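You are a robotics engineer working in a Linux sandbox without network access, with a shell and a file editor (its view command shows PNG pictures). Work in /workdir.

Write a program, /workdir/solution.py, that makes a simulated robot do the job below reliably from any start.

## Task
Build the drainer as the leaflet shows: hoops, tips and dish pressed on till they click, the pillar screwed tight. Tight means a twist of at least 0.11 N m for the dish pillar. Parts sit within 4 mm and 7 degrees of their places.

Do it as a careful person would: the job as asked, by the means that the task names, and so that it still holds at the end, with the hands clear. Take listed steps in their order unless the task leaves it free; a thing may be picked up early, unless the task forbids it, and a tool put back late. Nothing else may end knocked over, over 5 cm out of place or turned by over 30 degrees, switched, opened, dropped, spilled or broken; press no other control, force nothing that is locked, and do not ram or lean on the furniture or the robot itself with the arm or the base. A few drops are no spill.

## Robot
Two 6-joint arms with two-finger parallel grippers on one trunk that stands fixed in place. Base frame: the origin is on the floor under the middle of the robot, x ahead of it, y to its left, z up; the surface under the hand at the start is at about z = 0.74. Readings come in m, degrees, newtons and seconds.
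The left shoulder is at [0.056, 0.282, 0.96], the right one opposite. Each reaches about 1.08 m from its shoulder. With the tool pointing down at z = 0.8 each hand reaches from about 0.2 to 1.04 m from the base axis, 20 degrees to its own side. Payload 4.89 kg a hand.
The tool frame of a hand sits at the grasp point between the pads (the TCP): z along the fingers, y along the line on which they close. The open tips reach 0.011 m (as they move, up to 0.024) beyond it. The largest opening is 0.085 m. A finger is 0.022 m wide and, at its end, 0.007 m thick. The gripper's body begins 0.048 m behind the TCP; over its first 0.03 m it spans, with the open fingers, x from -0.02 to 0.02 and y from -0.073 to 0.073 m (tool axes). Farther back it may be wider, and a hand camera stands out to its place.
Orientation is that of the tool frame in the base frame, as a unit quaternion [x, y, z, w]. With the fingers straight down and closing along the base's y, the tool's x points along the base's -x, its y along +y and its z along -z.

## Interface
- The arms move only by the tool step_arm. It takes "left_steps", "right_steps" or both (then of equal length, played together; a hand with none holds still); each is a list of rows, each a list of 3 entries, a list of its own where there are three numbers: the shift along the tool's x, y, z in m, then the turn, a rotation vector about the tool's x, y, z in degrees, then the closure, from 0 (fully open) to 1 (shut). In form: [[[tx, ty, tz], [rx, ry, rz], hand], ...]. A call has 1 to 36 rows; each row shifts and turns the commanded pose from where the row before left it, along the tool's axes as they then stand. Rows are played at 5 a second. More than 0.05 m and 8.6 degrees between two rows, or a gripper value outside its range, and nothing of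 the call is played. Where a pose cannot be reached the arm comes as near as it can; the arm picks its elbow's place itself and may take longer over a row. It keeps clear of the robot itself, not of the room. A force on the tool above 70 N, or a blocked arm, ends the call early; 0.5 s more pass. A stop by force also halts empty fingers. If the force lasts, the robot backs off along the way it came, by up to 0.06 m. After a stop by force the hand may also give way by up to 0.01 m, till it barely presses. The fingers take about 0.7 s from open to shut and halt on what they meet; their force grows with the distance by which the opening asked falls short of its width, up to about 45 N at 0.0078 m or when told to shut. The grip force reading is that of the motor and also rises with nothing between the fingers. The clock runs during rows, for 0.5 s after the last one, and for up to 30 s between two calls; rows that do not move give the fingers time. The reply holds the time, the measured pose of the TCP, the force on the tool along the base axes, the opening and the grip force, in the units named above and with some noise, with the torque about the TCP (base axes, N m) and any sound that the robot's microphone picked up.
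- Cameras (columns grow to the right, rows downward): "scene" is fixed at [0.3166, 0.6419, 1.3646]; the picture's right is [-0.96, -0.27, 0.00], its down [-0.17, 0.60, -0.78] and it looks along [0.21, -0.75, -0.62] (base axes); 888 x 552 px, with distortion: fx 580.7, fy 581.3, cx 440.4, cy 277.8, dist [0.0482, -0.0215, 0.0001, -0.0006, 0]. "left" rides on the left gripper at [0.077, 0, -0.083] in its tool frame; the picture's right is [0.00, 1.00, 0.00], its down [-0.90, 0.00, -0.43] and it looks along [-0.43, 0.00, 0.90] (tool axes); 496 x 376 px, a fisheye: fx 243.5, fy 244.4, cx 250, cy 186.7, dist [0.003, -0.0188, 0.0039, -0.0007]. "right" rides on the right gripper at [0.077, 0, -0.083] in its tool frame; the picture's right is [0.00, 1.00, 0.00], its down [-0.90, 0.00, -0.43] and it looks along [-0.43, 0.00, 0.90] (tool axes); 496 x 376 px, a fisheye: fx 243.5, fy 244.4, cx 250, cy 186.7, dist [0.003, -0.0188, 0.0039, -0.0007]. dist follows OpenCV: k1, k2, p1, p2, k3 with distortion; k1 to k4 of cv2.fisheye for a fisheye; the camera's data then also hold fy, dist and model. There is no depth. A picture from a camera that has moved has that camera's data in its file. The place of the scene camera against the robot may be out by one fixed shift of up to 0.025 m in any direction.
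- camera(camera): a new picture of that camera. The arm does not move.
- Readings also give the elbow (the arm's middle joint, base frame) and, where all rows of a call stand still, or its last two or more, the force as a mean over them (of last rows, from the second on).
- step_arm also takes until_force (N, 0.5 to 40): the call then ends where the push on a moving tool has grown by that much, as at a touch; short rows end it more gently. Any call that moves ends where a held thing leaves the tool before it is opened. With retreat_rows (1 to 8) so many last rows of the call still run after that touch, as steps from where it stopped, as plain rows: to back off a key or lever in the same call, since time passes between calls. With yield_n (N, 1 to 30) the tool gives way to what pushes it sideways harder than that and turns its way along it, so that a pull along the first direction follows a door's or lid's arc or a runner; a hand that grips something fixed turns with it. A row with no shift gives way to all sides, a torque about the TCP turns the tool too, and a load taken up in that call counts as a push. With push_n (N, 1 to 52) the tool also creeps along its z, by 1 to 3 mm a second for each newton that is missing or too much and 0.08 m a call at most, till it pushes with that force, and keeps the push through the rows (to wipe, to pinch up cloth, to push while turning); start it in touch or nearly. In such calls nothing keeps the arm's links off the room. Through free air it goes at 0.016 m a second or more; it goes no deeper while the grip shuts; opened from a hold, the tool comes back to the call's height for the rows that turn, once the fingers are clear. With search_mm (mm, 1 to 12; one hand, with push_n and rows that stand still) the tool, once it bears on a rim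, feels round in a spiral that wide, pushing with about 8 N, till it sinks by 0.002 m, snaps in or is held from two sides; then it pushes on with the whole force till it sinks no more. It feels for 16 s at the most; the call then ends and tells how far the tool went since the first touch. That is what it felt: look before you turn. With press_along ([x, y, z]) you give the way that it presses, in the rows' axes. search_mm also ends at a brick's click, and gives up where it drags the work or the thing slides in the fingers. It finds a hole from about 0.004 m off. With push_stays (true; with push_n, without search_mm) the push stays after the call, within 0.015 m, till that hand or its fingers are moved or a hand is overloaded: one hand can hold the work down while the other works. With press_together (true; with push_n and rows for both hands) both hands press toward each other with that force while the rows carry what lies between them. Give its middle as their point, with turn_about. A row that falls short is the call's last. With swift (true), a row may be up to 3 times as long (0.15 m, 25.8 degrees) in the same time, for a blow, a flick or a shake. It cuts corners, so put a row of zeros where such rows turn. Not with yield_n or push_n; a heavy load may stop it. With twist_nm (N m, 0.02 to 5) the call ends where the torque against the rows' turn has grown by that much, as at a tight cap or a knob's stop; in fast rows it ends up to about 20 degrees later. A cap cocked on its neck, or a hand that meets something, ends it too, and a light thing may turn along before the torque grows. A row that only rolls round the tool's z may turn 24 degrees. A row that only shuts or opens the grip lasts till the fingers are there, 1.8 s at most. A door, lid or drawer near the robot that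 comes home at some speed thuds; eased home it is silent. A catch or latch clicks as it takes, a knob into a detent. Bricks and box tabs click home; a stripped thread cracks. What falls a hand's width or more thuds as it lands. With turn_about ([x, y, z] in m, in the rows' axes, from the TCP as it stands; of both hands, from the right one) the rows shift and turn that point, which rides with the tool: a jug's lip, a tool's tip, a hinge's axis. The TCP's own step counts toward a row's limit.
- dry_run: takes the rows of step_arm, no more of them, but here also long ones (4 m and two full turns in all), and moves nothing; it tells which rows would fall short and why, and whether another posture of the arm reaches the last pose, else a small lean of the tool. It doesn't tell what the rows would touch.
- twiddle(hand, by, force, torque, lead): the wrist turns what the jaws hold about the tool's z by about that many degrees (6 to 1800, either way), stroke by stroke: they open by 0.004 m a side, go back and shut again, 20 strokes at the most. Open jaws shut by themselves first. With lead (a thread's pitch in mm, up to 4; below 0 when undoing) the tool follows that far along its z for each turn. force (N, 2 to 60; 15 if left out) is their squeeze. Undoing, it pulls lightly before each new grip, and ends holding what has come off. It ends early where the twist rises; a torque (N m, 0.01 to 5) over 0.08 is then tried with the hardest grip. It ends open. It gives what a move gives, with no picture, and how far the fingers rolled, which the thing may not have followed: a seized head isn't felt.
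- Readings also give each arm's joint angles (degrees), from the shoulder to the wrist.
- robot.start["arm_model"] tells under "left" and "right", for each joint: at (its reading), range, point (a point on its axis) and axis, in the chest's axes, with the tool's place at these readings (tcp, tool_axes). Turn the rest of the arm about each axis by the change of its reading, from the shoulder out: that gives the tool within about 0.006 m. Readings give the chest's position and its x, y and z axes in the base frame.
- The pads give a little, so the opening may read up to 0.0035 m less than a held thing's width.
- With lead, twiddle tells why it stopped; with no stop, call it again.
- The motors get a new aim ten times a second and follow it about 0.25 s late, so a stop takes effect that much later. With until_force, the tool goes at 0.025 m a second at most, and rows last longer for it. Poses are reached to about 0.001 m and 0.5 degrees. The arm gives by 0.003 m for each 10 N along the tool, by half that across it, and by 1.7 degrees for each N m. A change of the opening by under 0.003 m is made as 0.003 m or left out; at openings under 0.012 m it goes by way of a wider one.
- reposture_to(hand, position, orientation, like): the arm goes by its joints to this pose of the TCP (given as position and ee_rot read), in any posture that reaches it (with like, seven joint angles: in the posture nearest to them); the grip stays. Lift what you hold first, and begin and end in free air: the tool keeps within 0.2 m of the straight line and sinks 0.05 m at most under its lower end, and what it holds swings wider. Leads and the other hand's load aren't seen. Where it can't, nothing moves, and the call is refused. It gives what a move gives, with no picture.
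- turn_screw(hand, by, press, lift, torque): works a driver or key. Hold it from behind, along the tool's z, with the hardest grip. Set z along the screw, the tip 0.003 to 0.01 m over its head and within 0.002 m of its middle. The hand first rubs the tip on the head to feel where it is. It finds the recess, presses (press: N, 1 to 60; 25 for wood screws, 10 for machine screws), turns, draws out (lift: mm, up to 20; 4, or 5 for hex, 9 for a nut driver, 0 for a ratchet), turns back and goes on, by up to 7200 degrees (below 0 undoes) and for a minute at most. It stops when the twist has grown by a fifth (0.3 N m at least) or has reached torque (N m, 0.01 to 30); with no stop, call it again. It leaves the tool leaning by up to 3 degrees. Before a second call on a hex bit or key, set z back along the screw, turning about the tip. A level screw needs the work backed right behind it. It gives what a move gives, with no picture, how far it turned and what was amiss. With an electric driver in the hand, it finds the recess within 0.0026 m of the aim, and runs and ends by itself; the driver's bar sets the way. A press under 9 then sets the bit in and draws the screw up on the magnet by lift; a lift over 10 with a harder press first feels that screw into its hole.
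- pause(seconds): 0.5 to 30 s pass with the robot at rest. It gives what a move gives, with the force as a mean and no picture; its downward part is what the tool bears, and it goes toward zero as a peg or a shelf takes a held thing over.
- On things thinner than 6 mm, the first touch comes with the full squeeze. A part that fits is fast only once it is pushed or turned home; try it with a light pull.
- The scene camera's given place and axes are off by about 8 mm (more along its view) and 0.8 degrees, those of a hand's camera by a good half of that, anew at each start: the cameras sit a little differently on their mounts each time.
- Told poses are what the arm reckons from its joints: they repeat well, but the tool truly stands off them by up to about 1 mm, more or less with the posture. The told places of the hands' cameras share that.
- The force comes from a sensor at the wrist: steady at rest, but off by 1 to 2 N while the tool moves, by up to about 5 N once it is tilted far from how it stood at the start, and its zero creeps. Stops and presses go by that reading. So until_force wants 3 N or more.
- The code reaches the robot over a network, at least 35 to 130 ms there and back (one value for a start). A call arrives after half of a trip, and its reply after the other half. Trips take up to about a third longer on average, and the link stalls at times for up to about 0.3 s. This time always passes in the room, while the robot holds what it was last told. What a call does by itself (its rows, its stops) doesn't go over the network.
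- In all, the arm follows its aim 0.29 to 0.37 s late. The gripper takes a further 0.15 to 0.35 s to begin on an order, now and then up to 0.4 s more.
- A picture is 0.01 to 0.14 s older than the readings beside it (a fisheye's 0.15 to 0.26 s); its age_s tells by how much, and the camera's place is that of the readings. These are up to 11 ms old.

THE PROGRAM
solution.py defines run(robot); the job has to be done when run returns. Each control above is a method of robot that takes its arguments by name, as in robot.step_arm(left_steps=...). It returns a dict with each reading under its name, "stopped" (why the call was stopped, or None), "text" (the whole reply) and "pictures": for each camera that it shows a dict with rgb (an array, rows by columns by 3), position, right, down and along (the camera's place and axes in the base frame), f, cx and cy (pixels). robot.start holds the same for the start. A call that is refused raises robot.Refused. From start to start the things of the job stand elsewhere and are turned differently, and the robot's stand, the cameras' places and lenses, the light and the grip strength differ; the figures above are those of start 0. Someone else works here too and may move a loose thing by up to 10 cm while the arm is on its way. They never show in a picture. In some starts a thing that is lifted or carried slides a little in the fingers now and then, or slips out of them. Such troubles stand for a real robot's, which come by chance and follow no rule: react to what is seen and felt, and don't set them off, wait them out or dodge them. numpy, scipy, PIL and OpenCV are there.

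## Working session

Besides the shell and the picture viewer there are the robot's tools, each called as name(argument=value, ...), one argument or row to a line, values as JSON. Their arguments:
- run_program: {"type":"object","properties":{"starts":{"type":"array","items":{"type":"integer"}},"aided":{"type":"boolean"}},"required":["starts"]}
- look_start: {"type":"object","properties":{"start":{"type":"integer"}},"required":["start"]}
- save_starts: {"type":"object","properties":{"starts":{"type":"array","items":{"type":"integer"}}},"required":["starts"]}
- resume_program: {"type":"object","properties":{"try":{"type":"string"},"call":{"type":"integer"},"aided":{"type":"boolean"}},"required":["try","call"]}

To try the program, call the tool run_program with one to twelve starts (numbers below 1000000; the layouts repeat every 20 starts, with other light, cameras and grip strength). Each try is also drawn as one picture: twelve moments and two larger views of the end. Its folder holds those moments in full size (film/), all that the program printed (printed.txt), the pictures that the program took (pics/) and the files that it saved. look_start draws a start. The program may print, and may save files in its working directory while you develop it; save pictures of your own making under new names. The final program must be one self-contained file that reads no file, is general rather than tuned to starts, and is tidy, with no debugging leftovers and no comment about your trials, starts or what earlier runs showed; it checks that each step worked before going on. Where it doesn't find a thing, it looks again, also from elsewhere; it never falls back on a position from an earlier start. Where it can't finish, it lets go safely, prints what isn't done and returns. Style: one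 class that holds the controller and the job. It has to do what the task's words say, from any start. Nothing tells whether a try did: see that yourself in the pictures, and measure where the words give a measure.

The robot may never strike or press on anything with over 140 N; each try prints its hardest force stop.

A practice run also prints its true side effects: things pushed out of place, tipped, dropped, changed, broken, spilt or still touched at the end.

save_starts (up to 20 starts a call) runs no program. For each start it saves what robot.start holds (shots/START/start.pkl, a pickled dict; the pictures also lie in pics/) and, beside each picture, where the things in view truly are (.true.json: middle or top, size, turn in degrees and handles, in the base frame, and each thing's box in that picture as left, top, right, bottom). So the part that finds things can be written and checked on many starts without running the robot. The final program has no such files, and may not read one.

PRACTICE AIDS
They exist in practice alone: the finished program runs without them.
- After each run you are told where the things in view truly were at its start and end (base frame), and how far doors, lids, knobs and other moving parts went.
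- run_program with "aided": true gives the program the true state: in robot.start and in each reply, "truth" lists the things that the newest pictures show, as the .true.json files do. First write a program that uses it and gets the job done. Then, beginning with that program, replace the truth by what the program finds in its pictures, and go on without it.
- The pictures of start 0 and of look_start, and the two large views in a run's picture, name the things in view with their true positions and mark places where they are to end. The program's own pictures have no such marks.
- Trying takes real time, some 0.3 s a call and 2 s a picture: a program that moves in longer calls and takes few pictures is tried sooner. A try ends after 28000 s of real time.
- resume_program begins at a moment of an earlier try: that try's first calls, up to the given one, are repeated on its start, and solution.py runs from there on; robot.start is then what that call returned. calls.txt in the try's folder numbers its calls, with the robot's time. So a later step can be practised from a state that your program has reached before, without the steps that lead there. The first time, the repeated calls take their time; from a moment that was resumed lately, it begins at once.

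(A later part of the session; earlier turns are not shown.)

```bash
cd /workdir; cat dev/p3_vision.py
```

```text
# ---------------------------------------------------------------- pictures

FINGER_MASKS = {}


def told_pose(picture):
    pose = shift(*picture["position"])
    u, _, vt = np.linalg.svd(np.array([picture["right"], picture["down"], picture["along"]]).T)
    pose[:3, :3] = u @ vt
    return pose


def make_view(picture, camera, tool, opening):
    """A hand camera's picture with its lens and its pose; the camera's mount corrects the pose that is told."""
    tool = tool.copy()
    tool[:3, :3] = told_pose(picture)[:3, :3] @ camera.place[:3, :3].T
    told = tool @ camera.place
    rgb = cv2.GaussianBlur(picture["rgb"].astype(np.float32), (0, 0), 0.6)
    warmth = np.log((rgb[..., 0] + 12) / (rgb[..., 2] + 12))
    return Record(image=np.dstack([rgb, warmth]), told=told, pose=told @ camera.mount, tool=tool, opening=opening,
                  neutral=camera.neutral, focus=np.array([picture["f"], picture["fy"]]),
                  centre=np.array([picture["cx"], picture["cy"]]), lens=np.array(picture["dist"]))


def project(view, points, pose=None):
    pose = view.pose if pose is None else pose
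    local = (points - pose[:3, 3].astype(points.dtype)) @ pose[:3, :3].astype(points.dtype)
    off = np.hypot(local[..., 0], local[..., 1]) + 1e-9
    angle = np.minimum(np.arctan2(off, local[..., 2]), 1.5)
    square, (k1, k2, k3, k4) = angle * angle, view.lens.tolist()
    scale = angle * (1 + square * (k1 + square * (k2 + square * (k3 + square * k4)))) / off
    return local[..., :2] * scale[..., None] * view.focus.astype(points.dtype) + view.centre.astype(points.dtype)


def in_picture(view, pixels, border=3):
    rows, columns = view.image.shape[:2]
    return ((pixels > border).all(-1) & (pixels < (columns - 1 - border, rows - 1 - border)).all(-1)
            & (np.linalg.norm(pixels - view.centre, axis=-1) < 0.98 * view.focus[0]))


def sample(image, pixels):
    """The image at these sub-pixel places."""
    flat = pixels.reshape(-1, 2).astype(np.float32)
    grid = np.vstack([flat, np.zeros((1024 - len(flat) % 1024, 2), np.float32)]).reshape(-1, 1024, 2)
    values = cv2.remap(image, grid, None, cv2.INTER_LINEAR, borderMode=cv2.BORDER_REPLICATE)
    return values.reshape((-1,) + image.shape[2:])[:len(flat)].reshape(pixels.shape[:-1] + image.shape[2:])


def own_gripper(view):
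    """The camera's own gripper as a (shape, pose) pair, a little grown, since it hides things."""
    key = round(view.opening / MM)
    if key not in FINGER_MASKS:
        FINGER_MASKS[key] = shape(*[(piece, ROBOT) for piece in gripper_pieces(key * MM, 1.2)])
    return FINGER_MASKS[key], view.tool


def contour(view, body, pose, others=(), colours=(BLUE, GREY, WHITE, FLOOR, STEEL, DARK)):
    """The points of a body's outline that this view should show, with the colours on either side."""
    eye = apply(inverse(pose), view.pose[:3, 3])
    edges = body.edges
    sight = edges[:, :3] - eye
    rim = (sight * edges[:, 6:9]).sum(1) * (sight * edges[:, 9:12]).sum(1) < 0
    rim &= np.isin(body.colours, colours)
    edges, sight, inner = edges[rim], sight[rim], body.colours[rim]
    out = unit(np.cross(sight, edges[:, 3:6]))
    out *= np.sign((out * (edges[:, 6:9] + edges[:, 9:12])).sum(1))[:, None]
    distance = np.linalg.norm(sight, axis=1)
    pixel = distance[:, None] / view.focus[0]
    things = [(body, pose), own_gripper(view), *others]
    depth, outer = cast(view.pose[:3, 3], unit(sight + 0.4 * pixel * out) @ pose[:3, :3].T, things)
    keep = (depth > distance - 2.5 * pixel[:, 0]) & (outer != inner) & (outer != ROBOT) & (outer != WIRE)
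    beyond = cast(view.pose[:3, 3], unit(sight + 2.0 * pixel * out)[keep] @ pose[:3, :3].T, things)[1]
    keep[keep] = (beyond == outer[keep]) | (inner[keep] == DARK)
    pixels = project(view, apply(pose, edges[:, :3]))
    keep &= in_picture(view, pixels)
    edges, pixels = edges[keep], pixels[keep]
    along = project(view, apply(pose, edges[:, :3] + edges[:, 3:6] * edges[:, 12:] / 2)) - pixels
    across = unit(along[:, ::-1] * (1, -1))
    across *= np.sign((across * (project(view, apply(pose, edges[:, :3] + out[keep] * MM)) - pixels)).sum(1))[:, None]
    return Record(view=view, points=edges[:, :3], across=across, inner=inner[keep], outer=outer[keep],
                  length=np.minimum(2 * np.linalg.norm(along, axis=1), 6.0))


def find_edges(line, pixels, reach):
    """Looks across a contour, up to reach pixels each way, for the colour step that belongs there."""
    offsets = np.arange(-reach - 1, reach + 1.01, 0.5)
    along = line.across[:, ::-1] * (1, -1)
    places = pixels[:, None] + offsets[:, None] * line.across[:, None]
    profile = sum(sample(line.view.image, places + side * along[:, None]) for side in (-1, 0, 1)) / 3
    step = profile[:, 2:] - profile[:, :-2]
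    level = profile[..., :3].mean((1, 2))[:, None] + 40
    redder, lighter, warmer = (step[..., 0] - step[..., 2]) / level, step[..., :3].mean(-1) / level, step[..., 3]
    inner, outer = line.inner[:, None], line.outer[:, None]
    pale = ramp(profile[:, -3:, 3].max(1) - line.view.neutral, 0.2, 0.1)[:, None] * (inner != FLOOR)
    strength = np.select(
        [inner == DARK, outer == DARK, inner == BLUE, outer == BLUE,
         (inner == STEEL) | (outer == STEEL), outer == WOOD, inner == GREY, outer == GREY],
        [lighter, -lighter, redder, -redder, np.abs(lighter) + 0.5 * np.abs(warmer), warmer + 0.5 * pale * np.abs(lighter),
         1.6 * warmer + 0.15 * lighter, -1.6 * warmer - 0.15 * lighter], np.abs(lighter))
    peaks = (strength[:, 1:-1] >= strength[:, :-2]) & (strength[:, 1:-1] > strength[:, 2:])
    offsets = offsets[2:-2]
    merit = np.minimum(strength[:, 1:-1], 0.25) * peaks * np.exp(-(offsets / reach) ** 2)
    best, rows = merit.argmax(1), np.arange(len(pixels))
    before, top, after = (strength[rows, best + k] for k in range(3))
    line.offset = offsets[best] + 0.25 * np.clip((after - before) / (2 * top - before - after + 1e-9), -1, 1)
    line.clear = np.clip((top - 0.012) / 0.04, 0, 1) * (merit[rows, best] > 0)
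    line.target = (pixels * line.across).sum(1) + line.offset


def adjust(lines, place, values, spread, reaches):
    """Finds the values with which place(line, values) puts the contours on the pictures' edges.

    spread is how far each value may be from zero. Returns the values and their covariance."""
    values, spread = np.array(values, float), np.asarray(spread, float)

    def misses(trial):
        return np.concatenate([(place(line, trial) * line.across).sum(1) - line.target for line in lines])

    for reach in reaches:
        for line in lines:
            find_edges(line, place(line, values), reach)
        trust = np.concatenate([line.clear * line.length for line in lines]) / 12
        base = misses(values)
        slopes = np.array([(misses(values + 1e-3 * d) - base) * 1e3 if d.any() else 0 * base
                           for d in np.diag(spread)]).T
        prior, step = values / np.where(spread > 0, spread, np.inf), np.zeros(len(values))
        for _ in range(6):
            weight = trust / (1 + ((base + slopes @ step) / (0.22 * reach)) ** 2) / (0.22 * reach) ** 2
            normal = slopes.T @ (slopes * weight[:, None]) + np.eye(len(values))
            step = -np.linalg.solve(normal, slopes.T @ (weight * base) + prior)
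        values = values + step * spread
    for line in lines:
        find_edges(line, place(line, values), 2.5)
    return values, np.linalg.inv(normal) * np.outer(spread, spread)


def agreement(lines):
    """The share of the contours' length that lies on an edge in the pictures."""
    length = sum(line.length.sum() for line in lines)
    return sum((line.length * line.clear * (np.abs(line.offset) < 1.3)).sum() for line in lines) / (length + 15)


def fit(body, pose, views, spread, rounds=((7, 4), (3, 2)), others=(), frames=None):
    """Refines a body's pose on the views; spread (m and degrees) is how far off it may be.

    With frames (a pose for each view) the pose is given in these, as for a thing in the fingers."""
    frames = frames or [np.eye(4)] * len(views)
    values, found = np.zeros(6), Record(pose=pose, quality=0.0, seen=0.0, lines=[])
    for reaches in rounds:
        lines = []
        for view, frame in zip(views, frames):
            line = contour(view, body, frame @ found.pose, others)
            line.eye = inverse(frame) @ view.pose
            lines += [line] if len(line.points) > 3 else []
        if not lines:
            break
        values, cover = adjust(lines, lambda line, step: project(
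            line.view, apply(nudged(pose, step), line.points), line.eye), values, spread, reaches)
        found = Record(pose=nudged(pose, values), step=values, doubt=np.sqrt(np.diag(cover)), lines=lines,
                       quality=agreement(lines), seen=sum(line.length.sum() for line in lines))
    return found


def calibrate(tray, views):
    """How a hand's camera truly sits on its mount, from views of the tray with the hand turned."""
    values = np.zeros(12 + 3 * len(views))
    spread = [0.02, 0.02, 0, 0, 0, 3] + [0.005] * 3 + [0.5] * 3 + [0.0002] * 3 * len(views)

    def mount(trial):
        return shift(*trial[6:9]) @ turn(*trial[9:12])

    def place(line, trial):
        points = apply(nudged(tray, trial[:6]), line.points) + trial[line.slot:line.slot + 3]
        return project(line.view, points, line.view.told @ mount(trial))

    for reaches, colours in (((16, 10, 6), [FLOOR]), ((5, 3), [FLOOR, GREY]), ((2.5, 2), [FLOOR, GREY])):
        lines = []
        for k, view in enumerate(views):
            view.pose = view.told @ mount(values)
            lines.append(contour(view, TRAY, nudged(tray, values[:6]), colours=colours))
            lines[-1].slot = 12 + 3 * k
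        values, _ = adjust(lines, place, values, spread, reaches)
    for view in views:
        view.pose = view.told @ mount(values)
    return Record(mount=mount(values), tray=nudged(tray, values[:6]), quality=agreement(lines))


def neutral_warmth(tray, views):
    """The warmth that a camera gives to the tray's plain floor."""
    spots = apply(tray, [[-0.042, y, TRAY_FLOOR * MM] for y in np.linspace(-0.12, 0.12, 25)])
    pixels = [project(view, spots) for view in views]
    return np.median(np.concatenate([sample(v.image, p[in_picture(v, p)])[:, 3] for v, p in zip(views, pixels)]))


# ---------------------------------------------------------------- finding things in several views

CELL, LAYER, GROUND = 0.003, 0.006, 0.002
BOARD_SLOPE = 2.5


def silhouette(view, things, grow=0):
    """Mask of the pixels that the (shape, pose) pairs cover."""
    mask = np.zeros(view.image.shape[:2], np.uint8)
    for body, pose in things:
        for piece in body.solids:
            pixels = project(view, apply(pose, np.vstack([piece.corners, piece.edges[:, :3]])))
            cv2.fillConvexPoly(mask, cv2.convexHull(pixels.round().astype(np.int32)), 1)
    return cv2.dilate(mask, np.ones((2 * grow + 1,) * 2, np.uint8)) > 0


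def ramp(values, low, high):
    return np.clip((values - low) / (high - low), 0, 1)


def colour_classes(view, hidden=()):
    """For each pixel: is it usable, and is it blue, not wood, neither of these, or dark."""
    rows, columns = view.image.shape[:2]
    usable = in_picture(view, np.dstack(np.meshgrid(np.arange(columns), np.arange(rows))))
    usable &= ~silhouette(view, [own_gripper(view), *hidden], 3)
    red, green, _, warmth = np.moveaxis(view.image, 2, 0)
    warmth = warmth - view.neutral
    wood = ramp(warmth, 0.12, 0.26) * ramp((red - green) / (green + 12), -0.06, 0.0)
    level = view.image[..., :3].mean(2)
    level = level / np.percentile(level[usable & ((wood > 0.9) | (wood.max() <= 0.9))], 60)
    blue = ramp(warmth, -0.26, -0.42)
    maps = [np.ones_like(blue), blue, 1 - wood, (1 - wood) * (1 - blue), (1 - blue) * ramp(level, 0.72, 0.55)]
    return (np.dstack(maps) * usable[..., None]).astype(np.float32)


def occupancy(views, low, high, heights, cell=CELL, hidden=(), least=1.5):
    """For a grid over the table: in what share of the views each cell shows each colour class."""
    xs, ys = (np.arange(a, b, cell, dtype=np.float32) for a, b in zip(low, high))
    points = np.stack(np.meshgrid(xs, ys, np.float32(0), indexing="ij"), -1)[:, :, 0]
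    total = np.zeros((5, len(heights), len(xs), len(ys)), np.float32)
    for view in views:
        classes = colour_classes(view, hidden)
        for k, height in enumerate(heights):
            points[..., 2] = TABLE + height
            total[:, k] += np.moveaxis(cv2.remap(classes, project(view, points), None, cv2.INTER_NEAREST), 2, 0)
    total[1:] /= np.maximum(total[0], least)
    return Record(low=np.array(low), count=total[0], solid=total[2],
                  share={BLUE: total[1], FLOOR: total[2], GREY: total[3], WHITE: total[3], DARK: total[4]})


def template(body):
    """Points inside a body and points just outside it, for each of its colours."""
    if not hasattr(body, "template"):
        step = np.clip(body.radius / 20, 0.002, 0.006)
        axes = [np.arange(a - 0.012, b + 0.012, step) for a, b in zip(body.corners.min(0), body.corners.max(0))]
        points = np.stack(np.meshgrid(*axes), -1).reshape(-1, 3) + 1e-4
        outside = np.array([(points @ s.faces[:, :3].T + s.faces[:, 3]).max(1) for s in body.solids])
        colours, body.template = np.array([s.colour for s in body.solids]), {}
        shuffle = np.random.default_rng(0).permutation
        for colour in set(colours) & ({FLOOR} if body is TRAY else {BLUE, GREY, WHITE, DARK}):
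            away = outside[colours == colour].min(0)
            inner, outer = points[away < (step / 2 if colour == DARK else 0)], points[(away > 0.006) & (away < 0.011)]
            if colour in (DARK, FLOOR):
                outer = outer[np.abs(outer[:, 2] - inner[:, 2].mean()) < 0.005]
            body.template[colour] = shuffle(inner)[:70], shuffle(outer)[:110]
    return body.template


def candidates(grid, body, rest, yaws, count):
    """The likeliest poses of a body that lies on the table in the pose rest, each with a score."""
    border = int(body.radius / CELL * 2) + 8
    layers, rows, columns = grid.count.shape
    padded = {colour: np.pad(grid.share[colour] ** 2, ((0, 0), (border,) * 2, (border,) * 2))
              for colour in template(body)}
    best, best_yaw = np.zeros((rows, columns), np.float32), np.zeros((rows, columns))
    for yaw in yaws:
        score = np.zeros_like(best)
        for colour, groups in template(body).items():
            for sign, points in zip((1, -1), groups):
                points = apply(turn(z=yaw) @ rest, points)
                points = points[points[:, 2] > 0]
                total = np.zeros_like(best)
                for (i, j), height in zip((points[:, :2] / CELL).round().astype(int) + border, points[:, 2]):
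                    total += padded[colour][min(int(height / LAYER), layers - 1), i:i + rows, j:j + columns]
                score += sign * total / len(points) / len(padded)
        best_yaw[score > best] = yaw
        best = np.maximum(best, score)
    peaks = np.argwhere((best == ndimage.maximum_filter(best, 9)) & (best > 0.15))
    peaks = sorted(peaks, key=lambda at: -best[tuple(at)])[:count]
    return [(best[tuple(at)], shift(*(grid.low + at * CELL), TABLE) @ turn(z=best_yaw[tuple(at)]) @ rest)
            for at in peaks]


def best_views(views, body, pose, count):
    """The nearest of the views that show this place."""
    middle = apply(pose, body.middle)

    def shows(view):
        way = middle - view.pose[:3, 3]
        return (in_picture(view, project(view, middle), 15)
                and cast(view.pose[:3, 3], unit(way)[None], [own_gripper(view)])[0][0] > np.linalg.norm(way))

    return sorted(filter(shows, views), key=lambda view: np.linalg.norm(view.pose[:3, 3] - middle))[:count]


def find_tray(views):
    grid = occupancy(views, (0.35, -0.45), (0.9, 0.45), [0.008], least=1)
    guesses = [pose @ turn(z=flip) for _, pose in candidates(grid, TRAY, np.eye(4), range(-90, 90, 3), 2)
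               for flip in (0, 180)]
    fits = [fit(TRAY, pose, best_views(views, TRAY, pose, 1), [0.01, 0.01, 0.01, 0, 0, 3], ((9, 5), (3, 2)))
            for pose in guesses]
    return max(fits, key=lambda found: found.quality, default=None)


def freedom(kind, pose, distance):
    """How far a part that rests on the table may be from this pose, for fit."""
    if upright(pose):
        return [distance, distance, 0, 0, 0, 2000 * distance if KINDS[kind].symmetry else 0]
    return [distance, distance, 0.0005, 1, 1, 2500 * distance]


def overlap(a, b):
    """Whether two parts would take up the same room."""
    inner = np.vstack([points[0] for points in template(KINDS[b.kind].shape).values()])
    points = apply(inverse(a.pose) @ b.pose, inner)
    near = np.min([(points @ s.faces[:, :3].T + s.faces[:, 3]).max(1) for s in KINDS[a.kind].shape.solids], 0)
    return np.mean(near < 0.002) > 0.12


def guess_parts(views, grid, kind, rest, count, known):
    """The best fitting places for a part that rests in this way."""
    body, fallen = KINDS[kind].shape, not upright(rest)
    yaws = np.arange(0, 360 if fallen else KINDS[kind].symmetry or 1, 0.3 / body.radius)
    for _, pose in candidates(grid, body, rest, yaws, count):
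        starts = [pose]
        if fallen:
            starts += [shift(*(step * pose[:2, 2])) @ pose for step in (-0.006, 0.006)]
            starts += [about(apply(start, body.middle), turn(z=180)) @ start for start in starts]
        near = best_views(views, body, pose, 4)
        best = max((fit(body, start, near, freedom(kind, pose, 0.004), ((5, 3), (2.5, 2)), known) for start in starts),
                   key=lambda found: found.quality)
        yield Record(kind=kind, pose=best.pose, quality=best.quality)


def identify(views, wanted, low, high, known):
    """Finds up to wanted[kind] parts between two corners of the table: the clear ones first, as they hide others."""
    parts = []

    def missing(kind):
        return wanted[kind] - sum(part.kind == kind for part in parts)

    for clear, fallen in ((0.75, False), (0.75, True), (0, True)):
        if not any(map(missing, wanted)):
            break
        things = [*known, *[(KINDS[part.kind].shape, part.pose) for part in parts]]
        grid = occupancy(views, low, high, np.arange(LAYER / 2, 0.1, LAYER), hidden=things)
        guesses = [guess for kind in filter(missing, wanted) for rest in [np.eye(4)] + KINDS[kind].fallen * fallen
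                   for guess in guess_parts(views, grid, kind, rest, missing(kind) + 6, things)]
        for guess in sorted(guesses, key=lambda guess: -guess.quality):
            if (guess.quality > max(clear, KINDS[guess.kind].convincing) and missing(guess.kind)
                    and not any(overlap(guess, part) or overlap(part, guess) for part in parts)):
                parts.append(guess)
    return parts


def fixtures(views, low, high, known):
    """A map of the heights of all else that stands on the table."""
    cell, heights = 2 * CELL, np.arange(LAYER / 2, 0.27, 2 * LAYER)
    grid = occupancy(views, low, high, heights, cell, known, least=0.5)
    filled = (grid.solid > 0.8) | (grid.count < 0.5)
    filled[0] = ndimage.binary_opening((grid.solid[0] > 0.8) & (grid.count[0] > 1.5), np.ones((2, 2)))
    other_table = ndimage.binary_dilation(np.mean(grid.solid[0] > 0.5, 0) > 0.85, iterations=3)
    filled[0][:, other_table] = False
    carved = np.cumprod(filled, 0).sum(0) * 2 * LAYER
    patches, _ = ndimage.label(ndimage.minimum_filter(ndimage.maximum_filter(filled[0], 5), 5))
    boards = (np.bincount(patches.ravel())[patches] * cell ** 2 > 0.015) & (patches > 0)
    leaning = np.minimum(ndimage.maximum_filter(carved, 7), 0.02 + BOARD_SLOPE * cell * np.cumsum(boards, 0))
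    return ndimage.zoom(np.where(boards, leaning, carved), round(cell / GROUND), order=0).astype(np.float32)
```

```bash
cd /workdir; cat dev/p4_room.py; cat dev/rec.py
```

```text
# ---------------------------------------------------------------- reach and room for the hands

MARGINS = ((0.002, 16.0), (0.005, 8.0), (0.009, 3.0), (0.014, 1.2), (0.022, 0.4))
BALL = 0.06 * unit(np.random.default_rng(0).normal(size=(120, 3)))
HAND_POINTS = {}


def surface(corners, spacing):
    """Points (m) all over a convex piece whose corners are given in mm."""
    points = []
    for a, b, c in corners[ConvexHull(corners).simplices]:
        count = int(np.linalg.norm([b - a, c - a, c - b], axis=1).max() / spacing) + 1
        i, j = np.triu_indices(count + 1)
        points.append(a + np.outer(i / count, b - a) + np.outer(1 - j / count, c - a))
    points = np.vstack(points)
    return np.vstack([corners, points[np.unique((points / spacing).round(), axis=0, return_index=True)[1]]]) * MM


def hand_points(opening):
    """Points on the gripper, its camera and the camera's bracket, in the tool frame."""
    key = round(opening / MM)
    if key not in HAND_POINTS:
        pieces = gripper_pieces(key * MM) + [block(44, 40, 2, -120, -74, (81, 0)), block(40, 30, 2, -125, -95, (45, 0))]
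        HAND_POINTS[key] = np.vstack([surface(piece, 3 if k < 2 else 7) for k, piece in enumerate(pieces)])
    return HAND_POINTS[key]


def measure_arm(start, hand):
    """The lengths of an arm, and the place of its shoulder, from the robot's own model."""
    model = start["arm_model"][hand]
    point, axis, tcp = np.array(model["point"]), np.array(model["axis"]), np.array(model["tcp"])
    return Record(base=start["chest position"] + point[0] @ np.array(start["chest axes"]),
                  offset=(point[0] - tcp) @ axis[1], link=(point[6] - point[5]) @ axis[5] * np.sign(axis[5][0]),
                  wrist=abs((tcp - point[5]) @ axis[6]),
                  span=sum(np.linalg.norm(np.cross(point[b] - point[a], axis[1])) for a, b in ((1, 3), (3, 4))))


def yaw_of(tool):
    return wrapped(heading(tool[:3, 1]) - 90)


def posture(arm, tool):
    """How an arm stands for a tool pose; yaw is the tool's, counted the way round that the wrist can take."""
    centre = tool[:3, 3] - arm.wrist * tool[:3, 2]
    way = centre - arm.base
    azimuth = heading(way) + np.degrees(np.arcsin(np.clip(arm.offset / np.hypot(way[0], way[1]), -1, 1)))
    ahead, across = turn(z=azimuth)[:3, :2].T
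    link = unit(np.cross(tool[:3, 2], across))
    joint, twist = centre - arm.link * link, wrapped(yaw_of(tool) - azimuth)
    roll = twist + wrapped(heading([-link @ tool[:3, 0], -link @ tool[:3, 1]]) - twist)
    return Record(yaw=azimuth + twist, roll=max(abs(roll), abs(twist)), skew=abs(tool[:3, 2] @ across),
                  stretch=np.hypot((joint - arm.base) @ ahead, (joint - arm.base)[2]) / arm.span,
                  joints=np.array([centre, joint, joint + arm.offset * across]))


def strain(arm, tool):
    """A cost that grows as the arm nears the end of its reach, at this pose and above it."""
    cost = 0.0
    for lift in (0, 0.12):
        stance = posture(arm, shift(z=lift) @ tool)
        if not 0.27 < stance.stretch < 0.988 or stance.roll > 163 or stance.skew > 0.85:
            return np.inf
        cost += ramp(stance.stretch, 0.88, 1) + ramp(stance.stretch, 0.4, 0.27) + 0.5 * ramp(stance.roll, 130, 165)
    return cost


def terrain(ground, things):
    """Height maps of the fixtures and the (shape, pose) pairs, widened by each of the margins."""
    heights = ground.heights.copy()
    pieces = [apply(pose, piece.corners) for body, pose in things for piece in body.solids]
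    tops = np.zeros_like(heights)
    for corners in sorted(pieces, key=lambda corners: corners[:, 2].max()):
        cells = ((corners[:, 1::-1] - ground.low[::-1]) / GROUND * 16).round().astype(np.int32)
        cv2.fillConvexPoly(tops, cv2.convexHull(cells), float(corners[:, 2].max() - TABLE), cv2.LINE_8, 4)
    heights = np.maximum(heights, tops)
    heights[heights <= 0] = -0.01
    discs = [cv2.getStructuringElement(cv2.MORPH_ELLIPSE, (2 * int(margin / GROUND) - 1,) * 2) for margin, _ in MARGINS]
    return Record(low=ground.low, heights=np.dstack([cv2.dilate(heights, disc) for disc in discs]) + TABLE)


def depths(land, points):
    """How deep the points reach into the terrain, for each margin."""
    cells = np.clip(((points[:, :2] - land.low) / GROUND).round().astype(int), 0, np.array(land.heights.shape[:2]) - 1)
    return (land.heights[cells[:, 0], cells[:, 1]] - points[:, 2:]).max(0)


def body_points(arm, tool, opening):
    return np.vstack([apply(tool, hand_points(opening)), (posture(arm, tool).joints[:, None] + BALL).reshape(-1, 3)])


def crowding(land, arm, tool, opening):
    """A cost that grows as a hand that comes straight down to this pose gets near to things."""
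    margins, weights = np.array(MARGINS).T
    deep = np.maximum(depths(land, body_points(arm, tool, opening)) + np.minimum(margins, 0.006), 0)
    return weights @ (np.minimum(deep / 0.008, 1) + deep)


def between(arm, start, goal, shares):
    """Tool poses on the straight way from start to goal."""
    yaws = [posture(arm, pose).yaw for pose in (start, goal)]
    level = [turn(z=-yaw) @ pose for yaw, pose in zip(yaws, (start, goal))]
    swing, poses = rotation_vector(inverse(level[0]) @ level[1]), []
    for share in shares:
        poses.append(turn(z=yaws[0] + share * (yaws[1] - yaws[0])) @ level[0] @ turn(*share * swing))
        poses[-1][:3, 3] = start[:3, 3] + share * (goal[:3, 3] - start[:3, 3])
    return poses


def at_height(pose, z):
    return shift(z=z - pose[2, 3]) @ pose


def grasps(kind, pose):
    """Ways to take a part from straight above: tool poses in the part's frame, with the width there."""
    spec, ways = KINDS[kind], []
    if upright(pose):
        height = spec.hold + finger_reach(spec.width)
        for yaw in range(0, 360, spec.symmetry if kind in ("hoop", "cup") else 15):
            for aside in (0, -0.009, 0.009) if kind == "hoop" else (0,):
                ways.append(Record(pose=pointing_down(aside, 0, height, yaw), width=spec.width, cost=abs(aside) * 120))
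        return ways
    return leaning_grasps(kind, pose, [0])


def leaning_grasps(kind, pose, leans):
    """Ways to take a lying part across its axis, with the hand leaning toward the part's top."""
    along, width = KINDS[kind].waist
    spot, ways = apply(pose, [0, 0, along]), []
    for flip in (0, 180):
        for lean in leans:
            lean += np.sign(lean) * (-5 if flip else 5)
            tool = shift(*spot) @ turn(z=heading(pose[:3, 2])) @ turn(y=lean) @ pointing_down(0, 0, 0, flip)
            cos, sin = np.cos(np.radians(lean)), np.sin(np.radians(abs(lean)))
            beyond = min((spot[2] - TABLE - 0.003 - 0.011 * sin) / cos, 0.014)
            tool = tool @ shift(z=beyond - finger_reach(width))
            ways.append(Record(pose=inverse(pose) @ tool, width=width, cost=0.0))
    return ways


import pickle as _pickle, time as _time, builtins as _b, traceback as _tb, os as _os, glob as _glob
np.set_printoptions(suppress=True, linewidth=200)
class _Rec:
    def __init__(s, r):
        s.r = r; s.start = r.start; s.Refused = r.Refused; s.n = 0; s.f = open('log.pkl', 'wb')
        _pickle.dump(r.start, s.f)
    def __getattr__(s, name):
        def f(**kw):
            try:
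                out = getattr(s.r, name)(**kw)
            except s.r.Refused as e:
                _b.print('      REFUSED', name, e); raise
            s.n += 1
            keep = {k: v for k, v in out.items() if k != 'pictures'}
            keep['pictures'] = {c: {k: (v if k != 'rgb' else cv2.imencode('.png', v)[1]) for k, v in p.items()} for c, p in out.get('pictures', {}).items()}
            _pickle.dump((name, kw, keep), s.f); s.f.flush()
            ex = [l for l in out['text'].split('\n') if not l.startswith(('left_', 'right_', 'left joints', 'right joints', 'chest', 'time_s', 'taken'))]
            if ex or name == 'twiddle':
                _b.print('      #%d' % s.n, name, {k: v for k, v in kw.items() if 'steps' not in k}, out.get('time_s'), ex)
            return out
        return f
class _P(_pickle.Pickler):
    def persistent_id(s, o):
        if o is TRAY: return 'tray'
        if isinstance(o, Record) and hasattr(o, 'solids'): return [k for k in SHAPES if SHAPES[k] is o][0]
class _U(_pickle.Unpickler):
    def persistent_load(s, k): return TRAY if k == 'tray' else SHAPES[k]
def _checkpoint(self):
    n = self.robot.n
    with open('state_%d.pkl' % n, 'wb') as f: _P(f).dump({k: v for k, v in self.__dict__.items() if k != 'robot'})
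    _b.print('== checkpoint', n)
Builder.checkpoint = _checkpoint
def run(robot):
    r = _Rec(robot); t = _time.time(); c = _time.process_time()
    try:
        if robot.start['time_s'] > 0:
            b = Builder.__new__(Builder)
            for path in open('/workdir/dev/resume.txt').read().split():
                d = _U(open(path, 'rb')).load()
                if abs(d['reading']['time_s'] - robot.start['time_s']) < 3 and np.allclose(d['reading']['left_position'] + d['reading']['right_position'], robot.start['left_position'] + robot.start['right_position'], atol=0.004):
                    b.__dict__.update(d); r.n = int(path.split('_')[-1][:-4]); _b.print('resumed', path); break
            b.robot = r; b.take_reading(robot.start)
            if '_patch' in globals(): _patch(b)
        else:
            b = Builder(r)
        b.build()
    except Exception:
        _b.print(_tb.format_exc()[-900:])
    _b.print('real %.0f s, cpu %.0f s, calls %d' % (_time.time() - t, _time.process_time() - c, r.n))
    _b.print('\n' * 3)
```

```bash
cd /workdir; cat dev/p5_robot.py
```

```text
# ---------------------------------------------------------------- the robot and its job

SIDE = {"left": 1, "right": -1}
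SURVEY = [(-0.19, 0.40, 0), (0.02, 0.44, 0), (0.08, 0.30, -90), (0.08, 0.10, 90), (-0.19, 0.12, 0)]


class Builder:
    """Drives the two arms through the steps of the leaflet."""

    def __init__(self, robot):
        self.robot, self.pose, self.reading = robot, {}, None
        self.take_reading(robot.start)
        self.arms = {hand: measure_arm(robot.start, hand) for hand in HANDS}
        self.cameras = {hand: Record(place=inverse(self.pose[hand]) @ told_pose(robot.start["pictures"][hand]),
                                     mount=np.eye(4), neutral=0.0) for hand in HANDS}
        self.closure = dict.fromkeys(HANDS, 0.0)
        self.tray = Record(kind="tray", shape=TRAY, pose=None)
        self.parts, self.ground, self.held = [], None, None
        self.sites = self.list_sites()

    def list_sites(self):
        """The places to fill, in the leaflet's order; entry is how far above its seat a part first meets its host."""
        tray = Record(part=self.tray)

        def site(kind, host, at, height, entry):
            return Record(kind=kind, host=host, pose=shift(*np.multiply([*at, height], MM)), entry=entry * MM, part=None)

        hoops = [site("hoop", tray, at, TRAY_FLOOR, 8) for at in SLOTS[::-1]]
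        cup, pillar = site("cup", tray, CUP_SEAT, TRAY_FLOOR, 10), site("pillar", tray, STUD, TRAY_FLOOR, 12.4)
        pegs = [site("peg", tray, at, TRAY_FLOOR, 16.2) for at in PINS[::-1]]
        return [*hoops, cup, site("divider", cup, (0, 0), 2.5, 77), pillar, site("dish", pillar, (0, 0), 54.8, 9.7),
                *pegs, *[site("tip", peg, (0, 0), 84.5, 10) for peg in pegs]]

    # ------------------------------------------------------------ moving

    def take_reading(self, reply):
        self.reading = reply
        for hand in HANDS:
            self.pose[hand] = shift(*reply[hand + "_position"])
            self.pose[hand][:3, :3] = Rotation.from_quat(reply[hand + "_ee_rot"]).as_matrix()

    def opening(self, hand):
        return self.reading[hand + "_gripper_width"]

    def still(self, hand, count):
        return [[[0, 0, 0], [0, 0, 0], self.closure[hand]]] * count

    def rows(self, hand, stops, stride=0.045):
        """Rows that lead through these poses, with a halt at each."""
        arm, pose, rows = self.arms[hand], self.pose[hand], []
        for stop in stops:
            angle = 8 * gap(pose, between(arm, pose, stop, [1 / 8])[0])[1]
            count = int(max(gap(pose, stop)[0] / stride, angle / 8)) + 1
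            for following in between(arm, pose, stop, np.arange(1, count + 1) / count):
                step, pose = inverse(pose) @ following, following
                rows.append([step[:3, 3].tolist(), rotation_vector(step).tolist(), self.closure[hand]])
            rows += self.still(hand, 1)
        return rows

    def play(self, hand, rows, **options):
        """Plays the rows; returns why they were stopped, if they were."""
        for first in range(0, len(rows), 36):
            self.take_reading(self.robot.step_arm(**{hand + "_steps": rows[first:first + 36]}, **options))
            if self.reading["stopped"]:
                return self.reading["stopped"]
        return None

    def move(self, hand, *stops, within=0.003):
        """Moves through free air, and makes sure that the hand is there."""
        for attempt in range(3):
            stopped = self.play(hand, self.rows(hand, stops[-1:] if attempt else stops) + self.still(hand, 1))
            if stopped:
                raise RuntimeError(f"the {hand} arm was stopped: {stopped}")
            distance, angle = gap(self.pose[hand], stops[-1])
            if distance < within and angle < 0.3 + 400 * within:
                return
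            print("   move off", hand, round(distance / MM, 2), round(angle, 2))  #dev
        if distance > 0.004 or angle > 2:
            raise RuntimeError(f"the {hand} arm falls short of its aim")

    def travel(self, hand, goal, opening=None):
        """Goes up, across and down to a pose, high enough to clear everything with the hand and what it holds."""
        arm, start = self.arms[hand], self.pose[hand]
        widest = max(self.opening(hand), opening or 0)
        height = max(start[2, 3], goal[2, 3])
        if self.ground:
            land, load = self.terrain(self.held and self.held.part), np.zeros((0, 3))
            if self.held:
                load = apply(self.held.pose, self.held.part.shape.edges[:, :3])
            for pose in between(arm, start, goal, np.linspace(0, 1, 40)):
                points = np.vstack([body_points(arm, pose, widest), apply(pose, load)])
                height = max(height, min(pose[2, 3] + depths(land, points)[-1] + 0.02, 1.05))
        stops = [at_height(pose, height) for pose in (start, goal) if height - pose[2, 3] > 0.002]
        if height - start[2, 3] > 0.002 and opening is not None:
            self.move(hand, stops.pop(0), within=0.01)
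        if opening is not None:
            self.closure[hand] = 1 - min(opening, FULLY_OPEN) / FULLY_OPEN
        self.move(hand, *stops, goal)

    def feel(self, hand, goal, force):
        """Moves slowly toward a pose; tells whether the hand met something on the way."""
        return bool(self.play(hand, self.rows(hand, [goal], 0.005), until_force=force))

    def grip(self, hand, opening):
        self.closure[hand] = float(np.clip(1 - opening / FULLY_OPEN, 0, 1))
        return self.play(hand, self.still(hand, 1))

    def park(self, hand):
        goal = pointing_down(0.40, SIDE[hand] * 0.58, 1.05)
        if gap(self.pose[hand], goal)[0] > 0.01:
            self.travel(hand, goal, FULLY_OPEN)

    def use(self, hand):
        self.park(HANDS[hand == "left"])

    # ------------------------------------------------------------ looking

    def view_of(self, hand, reply):
        return make_view(reply["pictures"][hand], self.cameras[hand], self.pose[hand], self.opening(hand))

    def look(self, hand):
        view = self.view_of(hand, self.robot.camera(camera=hand))
        self.pose[hand] = view.tool
        return view

    def look_from(self, hand, poses):
        """Views from those of the poses that this hand reaches."""
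        self.use(hand)
        views = []
        for pose in poses:
            if strain(self.arms[hand], shift(z=-0.1) @ pose) < np.inf:
                self.travel(hand, pose, FULLY_OPEN)
                views.append(self.look(hand))
        return views

    def things(self, *without):
        return [(thing.shape, thing.pose) for thing in [self.tray, *self.parts]
                if not any(thing is other for other in without)]

    def terrain(self, *without):
        return terrain(self.ground, self.things(*without))

    def set_up(self):
        """Finds the tray, calibrates the cameras on it, and looks over the table."""
        found = find_tray([self.view_of(hand, self.robot.start) for hand in HANDS])
        print("tray", found and (found.pose[:3, 3].round(3), round(found.quality, 2)))  #dev
        views = []
        for hand in HANDS[::-1]:
            if not found or found.quality < 0.45:
                found = find_tray(self.look_from(hand, [pointing_down(0.45, y, 1.05) for y in (-0.1, 0, 0.1)]))
            if not found or found.quality < 0.2:
                raise RuntimeError("the tray is not to be seen")
            x, y, side = *found.pose[:2, 3], SIDE[hand]
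            wide = self.look_from(hand, [pointing_down(x + ahead, y + side * aside, 1.02, side * yaw)
                                         for ahead, aside, yaw in SURVEY])
            near = self.look_from(hand, [pointing_down(x - 0.03, y, 0.90, side * yaw) for yaw in (110, 55, 0, -55, -110)])
            self.move(hand, pointing_down(x - 0.09, y + side * 0.1, 1.05))
            result = calibrate(at_height(found.pose, TABLE), near + wide[-1:])
            print("calibrated", hand, (result.mount[:3, 3] / MM).round(1), result.tray[:3, 3].round(4), round(result.quality, 2))  #dev
            camera, self.tray.pose = self.cameras[hand], result.tray
            camera.mount, camera.neutral = result.mount, neutral_warmth(result.tray, near)
            for view in wide + near:
                view.pose, view.neutral = view.told @ camera.mount, camera.neutral
            views += wide + near[2:3]
        x, y = self.tray.pose[:2, 3]
        for part in identify(views, {kind: spec.count for kind, spec in KINDS.items()},
                             (x - 0.31, y - 0.42), (x + 0.33, y + 0.52), self.things()):
            self.parts.append(Record(kind=part.kind, shape=KINDS[part.kind].shape, pose=part.pose, site=None))
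            print("  part", part.kind, part.pose[:2, 3].round(3), round(part.quality, 2), upright(part.pose))  #dev
        low = np.array([x - 0.27, y - 0.55])
        self.ground = Record(low=low - CELL, heights=fixtures(views, low, (x + 0.42, y + 0.65), self.things()))
        places = np.array([part.pose[:2, 3] for part in self.parts])
        self.ground.used = places.min(0), places.max(0)

    def confirm(self, part, views, distance=0.004):
        """Refines where a part rests on the table; tells whether it is there."""
        found = fit(part.shape, part.pose, views, freedom(part.kind, part.pose, distance), others=self.things(part))
        print("   confirm", part.kind, round(found.quality, 2), round(found.seen), ((found.pose - part.pose)[:3, 3] / MM).round(1))  #dev
        if found.quality > KINDS[part.kind].convincing:
            part.pose = found.pose
        return found.quality > KINDS[part.kind].convincing

    def track_tray(self, view, load=()):
        """Refines the tray's pose, and so that of the parts on it, as this view has it."""
        others = self.things(self.tray, self.held and self.held.part) + list(load)
        found = fit(TRAY, self.tray.pose, [view], [0.003, 0.003, 0.001, 0.15, 0.15, 1], others=others)
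        print("   tray", round(found.quality, 2), round(found.seen), (found.step * ([1000] * 3 + [1] * 3)).round(2))  #dev
        change = found.pose @ inverse(self.tray.pose)
        for thing in [self.tray] + [part for part in self.parts if part.site]:
            thing.pose = change @ thing.pose

    def track_held(self, view, spread):
        """Refines how the part sits in the fingers."""
        held = self.held
        found = fit(held.part.shape, held.pose, [view], spread, others=self.things(held.part), frames=[view.tool])
        print("   held", round(found.quality, 2), round(found.seen), (found.step * ([1000] * 3 + [1] * 3)).round(2), (found.doubt * ([1000] * 3 + [1] * 3)).round(2))  #dev
        return found

    # ------------------------------------------------------------ planning

    def plan(self, part, ways, goals):
        """The hand, the grasp and the goal that leave the most room, or None if no hand reaches."""
        land, best, costs = self.terrain(part), None, {}

        def cost(hand, tool, opening):
            key = hand, tool.round(4).tobytes()
            if key not in costs:
                costs[key] = strain(self.arms[hand], tool)
                if costs[key] < np.inf:
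                    costs[key] += crowding(land, self.arms[hand], tool, opening)
            return costs[key]

        for hand in HANDS:
            arm = self.arms[hand]
            change = 0.3 * (self.pose[hand][0, 3] < 0.41 and abs(self.pose[hand][1, 3]) > 0.57)
            for way in ways:
                opening, start = way.width + 2 * KINDS[part.kind].play, part.pose @ way.pose
                first = change + way.cost + cost(hand, start, opening) + abs(posture(arm, start).yaw) / 500
                for goal in goals if first < (best.cost if best else np.inf) else ():
                    end = goal @ way.pose
                    total = first + cost(hand, end, opening) + abs(posture(arm, end).yaw - posture(arm, start).yaw) / 400
                    if total < (best.cost if best else np.inf):
                        best = Record(part=part, hand=hand, grasp=way.pose, width=way.width, opening=opening,
                                      goal=goal, cost=total)
        return best

    def free_spots(self, part, count=10):
        """Places on the table with room all round, the nearer ones first."""
        land = self.terrain(part)
        room = ndimage.distance_transform_edt(land.heights[..., 0] <= TABLE)[::10, ::10] * GROUND
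        places = land.low + np.moveaxis(np.indices(room.shape), 0, -1) * 10 * GROUND
        low, high = self.ground.used
        room *= ((places > low + 0.02) & (places < high - 0.02)).all(-1)
        merit = np.minimum(room, 0.09) - 0.05 * np.linalg.norm(places - part.pose[:2, 3], axis=-1)
        spots = []
        for place in places.reshape(-1, 2)[np.argsort(-merit, axis=None)[:np.count_nonzero(room > 0.035)]]:
            if len(spots) < count and all(np.linalg.norm(place - spot) > 0.045 for spot in spots):
                spots.append(place)
        return spots

    # ------------------------------------------------------------ handling

    def pick(self, plan):
        hand, part = plan.hand, plan.part
        print("pick", part.kind, hand, part.pose[:2, 3].round(3), "yaw", round(yaw_of(part.pose @ plan.grasp)), "to", round(yaw_of(plan.goal @ plan.grasp)), "cost", round(plan.cost, 1), "t", self.reading["time_s"])  #dev
        self.use(hand)
        grasp = part.pose @ plan.grasp
        above = apply(part.pose, part.shape.corners)[:, 2].max() + 0.012 - apply(grasp, hand_points(plan.opening))[:, 2].min()
        self.travel(hand, shift(z=above) @ grasp, plan.opening)
        if not self.confirm(part, [self.look(hand)]):
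            raise RuntimeError(f"the {part.kind} is not where it was")
        grasp = part.pose @ plan.grasp
        if gap(self.pose[hand], shift(z=above) @ grasp)[0] > 0.0015:
            self.move(hand, shift(z=above) @ grasp)
        if self.feel(hand, grasp, 6):
            raise RuntimeError(f"the fingers met something beside the {part.kind}")
        self.grip(hand, plan.width - 0.009)
        print("   width", self.opening(hand), self.reading[hand + "_grip_force"], self.reading[hand + "_force"])  #dev
        if not -0.005 < self.opening(hand) - plan.width < 0.003:
            raise RuntimeError(f"the fingers missed the {part.kind}")
        view = self.look(hand)
        self.held = Record(part=part, hand=hand, pose=inverse(view.tool) @ part.pose, opening=plan.opening)
        self.held.pose = self.track_held(view, [0.0015, 0.001, 0.0005, 0.3, 0.3, 1.0]).pose

    def carry(self, goal):
        """Takes the held part to a pose, and looks how it sits in the fingers there."""
        hand = self.held.hand
        self.travel(hand, goal @ inverse(self.held.pose))
        view = self.look(hand)
        self.held.pose = self.track_held(view, [0.0007, 0.0003, 0.0007, 0.3, 1.0, 0.3]).pose
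        return view

    def let_go(self):
        held, hand = self.held, self.held.hand
        held.part.pose = self.pose[hand] @ held.pose
        self.grip(hand, held.opening)
        self.held = None
        top = apply(held.part.pose, held.part.shape.corners)[:, 2].max()
        above = top + 0.012 - apply(self.pose[hand], hand_points(held.opening))[:, 2].min()
        self.move(hand, shift(z=above) @ self.pose[hand])

    def set_down(self, goal):
        part, hand = self.held.part, self.held.hand
        self.carry(shift(z=0.012) @ goal)
        self.feel(hand, shift(z=-0.003) @ goal @ inverse(self.held.pose), 3)
        self.let_go()
        part.pose = shift(*(part.pose - goal)[:2, 3]) @ goal
        if not self.confirm(part, [self.look(hand)]):
            raise RuntimeError(f"the {part.kind} did not stay where it was put")

    def stand_up(self, part):
        """Turns a lying part upright, first moving it into the open if the leaning hand has no room."""
        spots = [shift(*spot, TABLE) for spot in self.free_spots(part)]
        plan = self.plan(part, leaning_grasps(part.kind, part.pose, [45]),
                         [spot @ turn(z=yaw) for spot in spots for yaw in range(0, 360, 30)])
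        if not plan or plan.cost > 4:
            print("lean cost", plan and plan.cost)  #dev
            lying = shift(*-apply(part.pose, part.shape.middle)[:2], -TABLE) @ part.pose
            goals, land = [spot @ turn(z=yaw) @ lying for spot in spots for yaw in range(0, 360, 30)], self.terrain(part)
            leaning = leaning_grasps(part.kind, part.pose, [45])

            def ease(goal):
                return min(strain(arm, goal @ way.pose) + crowding(land, arm, goal @ way.pose, way.width + 0.012)
                           for arm in self.arms.values() for way in leaning)

            plan = self.plan(part, grasps(part.kind, part.pose), sorted(goals, key=ease)[:8])
        self.pick(plan)
        self.set_down(plan.goal)

    def insert(self, site, plan):
        part, hand, host = plan.part, plan.hand, site.host.part
        twist = inverse(host.pose @ site.pose) @ plan.goal
        view = self.carry(shift(z=site.entry + 0.012) @ plan.goal)
        load = [(part.shape, view.tool @ self.held.pose)]
        self.track_tray(view, load)
        if host is not self.tray:
            found = fit(host.shape, host.pose, [view], [0.0007, 0.0007, 0.0005, 0.3, 0.3, 1.0 * (host.kind == "cup")],
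                        ((4, 2.5), (2, 2)), self.things(host, part) + load)
            print("   host", round(found.quality, 2), round(found.seen), (found.step * ([1000] * 3 + [1] * 3)).round(2))  #dev
            host.pose = found.pose
        seat = host.pose @ site.pose @ twist @ inverse(self.held.pose)
        self.move(hand, shift(z=site.entry + 0.004) @ seat, within=0.0004)

        def state(word):  #dev
            print("   " + word, ((self.pose[hand] - seat)[:3, 3] / MM).round(1), self.reading[hand + "_force"], "click" in self.reading["text"])  #dev

        self.feel(hand, shift(z=-0.003) @ seat, 5)
        state("felt")  #dev
        if (self.pose[hand] - seat)[2, 3] > site.entry - 0.002:
            self.play(hand, self.still(hand, 5), push_n=10, search_mm=3)
            state("searched")  #dev
        if site.kind in ("hoop", "dish", "tip"):
            for force in (15, 30, 48):
                self.play(hand, self.still(hand, 8), push_n=force)
                state("pressed")  #dev
                if "click" in self.reading["text"]:
                    break
        elif site.kind == "pillar":
            for _ in range(4):
                self.take_reading(self.robot.twiddle(hand=hand, by=1080, force=25, torque=0.16, lead=1.5))
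                state("twiddled")  #dev
                if "twist" in self.reading["text"]:
                    break
        self.let_go()
        part.site, site.part = site, part
        view = self.look(hand)
        self.track_tray(view)
        seat = host.pose @ site.pose @ twist
        found = fit(part.shape, seat, [view], [0.0005, 0.0005, 0.003, 0.5, 0.5, 0.5], others=self.things(part))
        print("   seated", round(found.quality, 2), round(found.seen), (found.step * ([1000] * 3 + [1] * 3)).round(2))  #dev
        part.pose = seat

    def fill(self, site):
        loose = [part for part in self.parts if part.kind == site.kind and not part.site]
        standing = [part for part in loose if upright(part.pose)]
        if not standing:
            return self.stand_up(loose[0])
        seat = site.host.part.pose @ site.pose
        goals = [seat @ turn(z=yaw) for yaw in range(0, 360, KINDS[site.kind].symmetry or 15)]
        plans = [self.plan(part, grasps(part.kind, part.pose), goals) for part in standing]
        plan = min(filter(None, plans), key=lambda plan: plan.cost)
        self.pick(plan)
        self.insert(site, plan)

    def build(self):
        if not self.ground:
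            self.set_up()
        for site in self.sites:
            while not site.part:
                self.checkpoint()  #dev
                self.fill(site)
        for hand in HANDS:
            self.park(hand)


def run(robot):
    Builder(robot).build()
```

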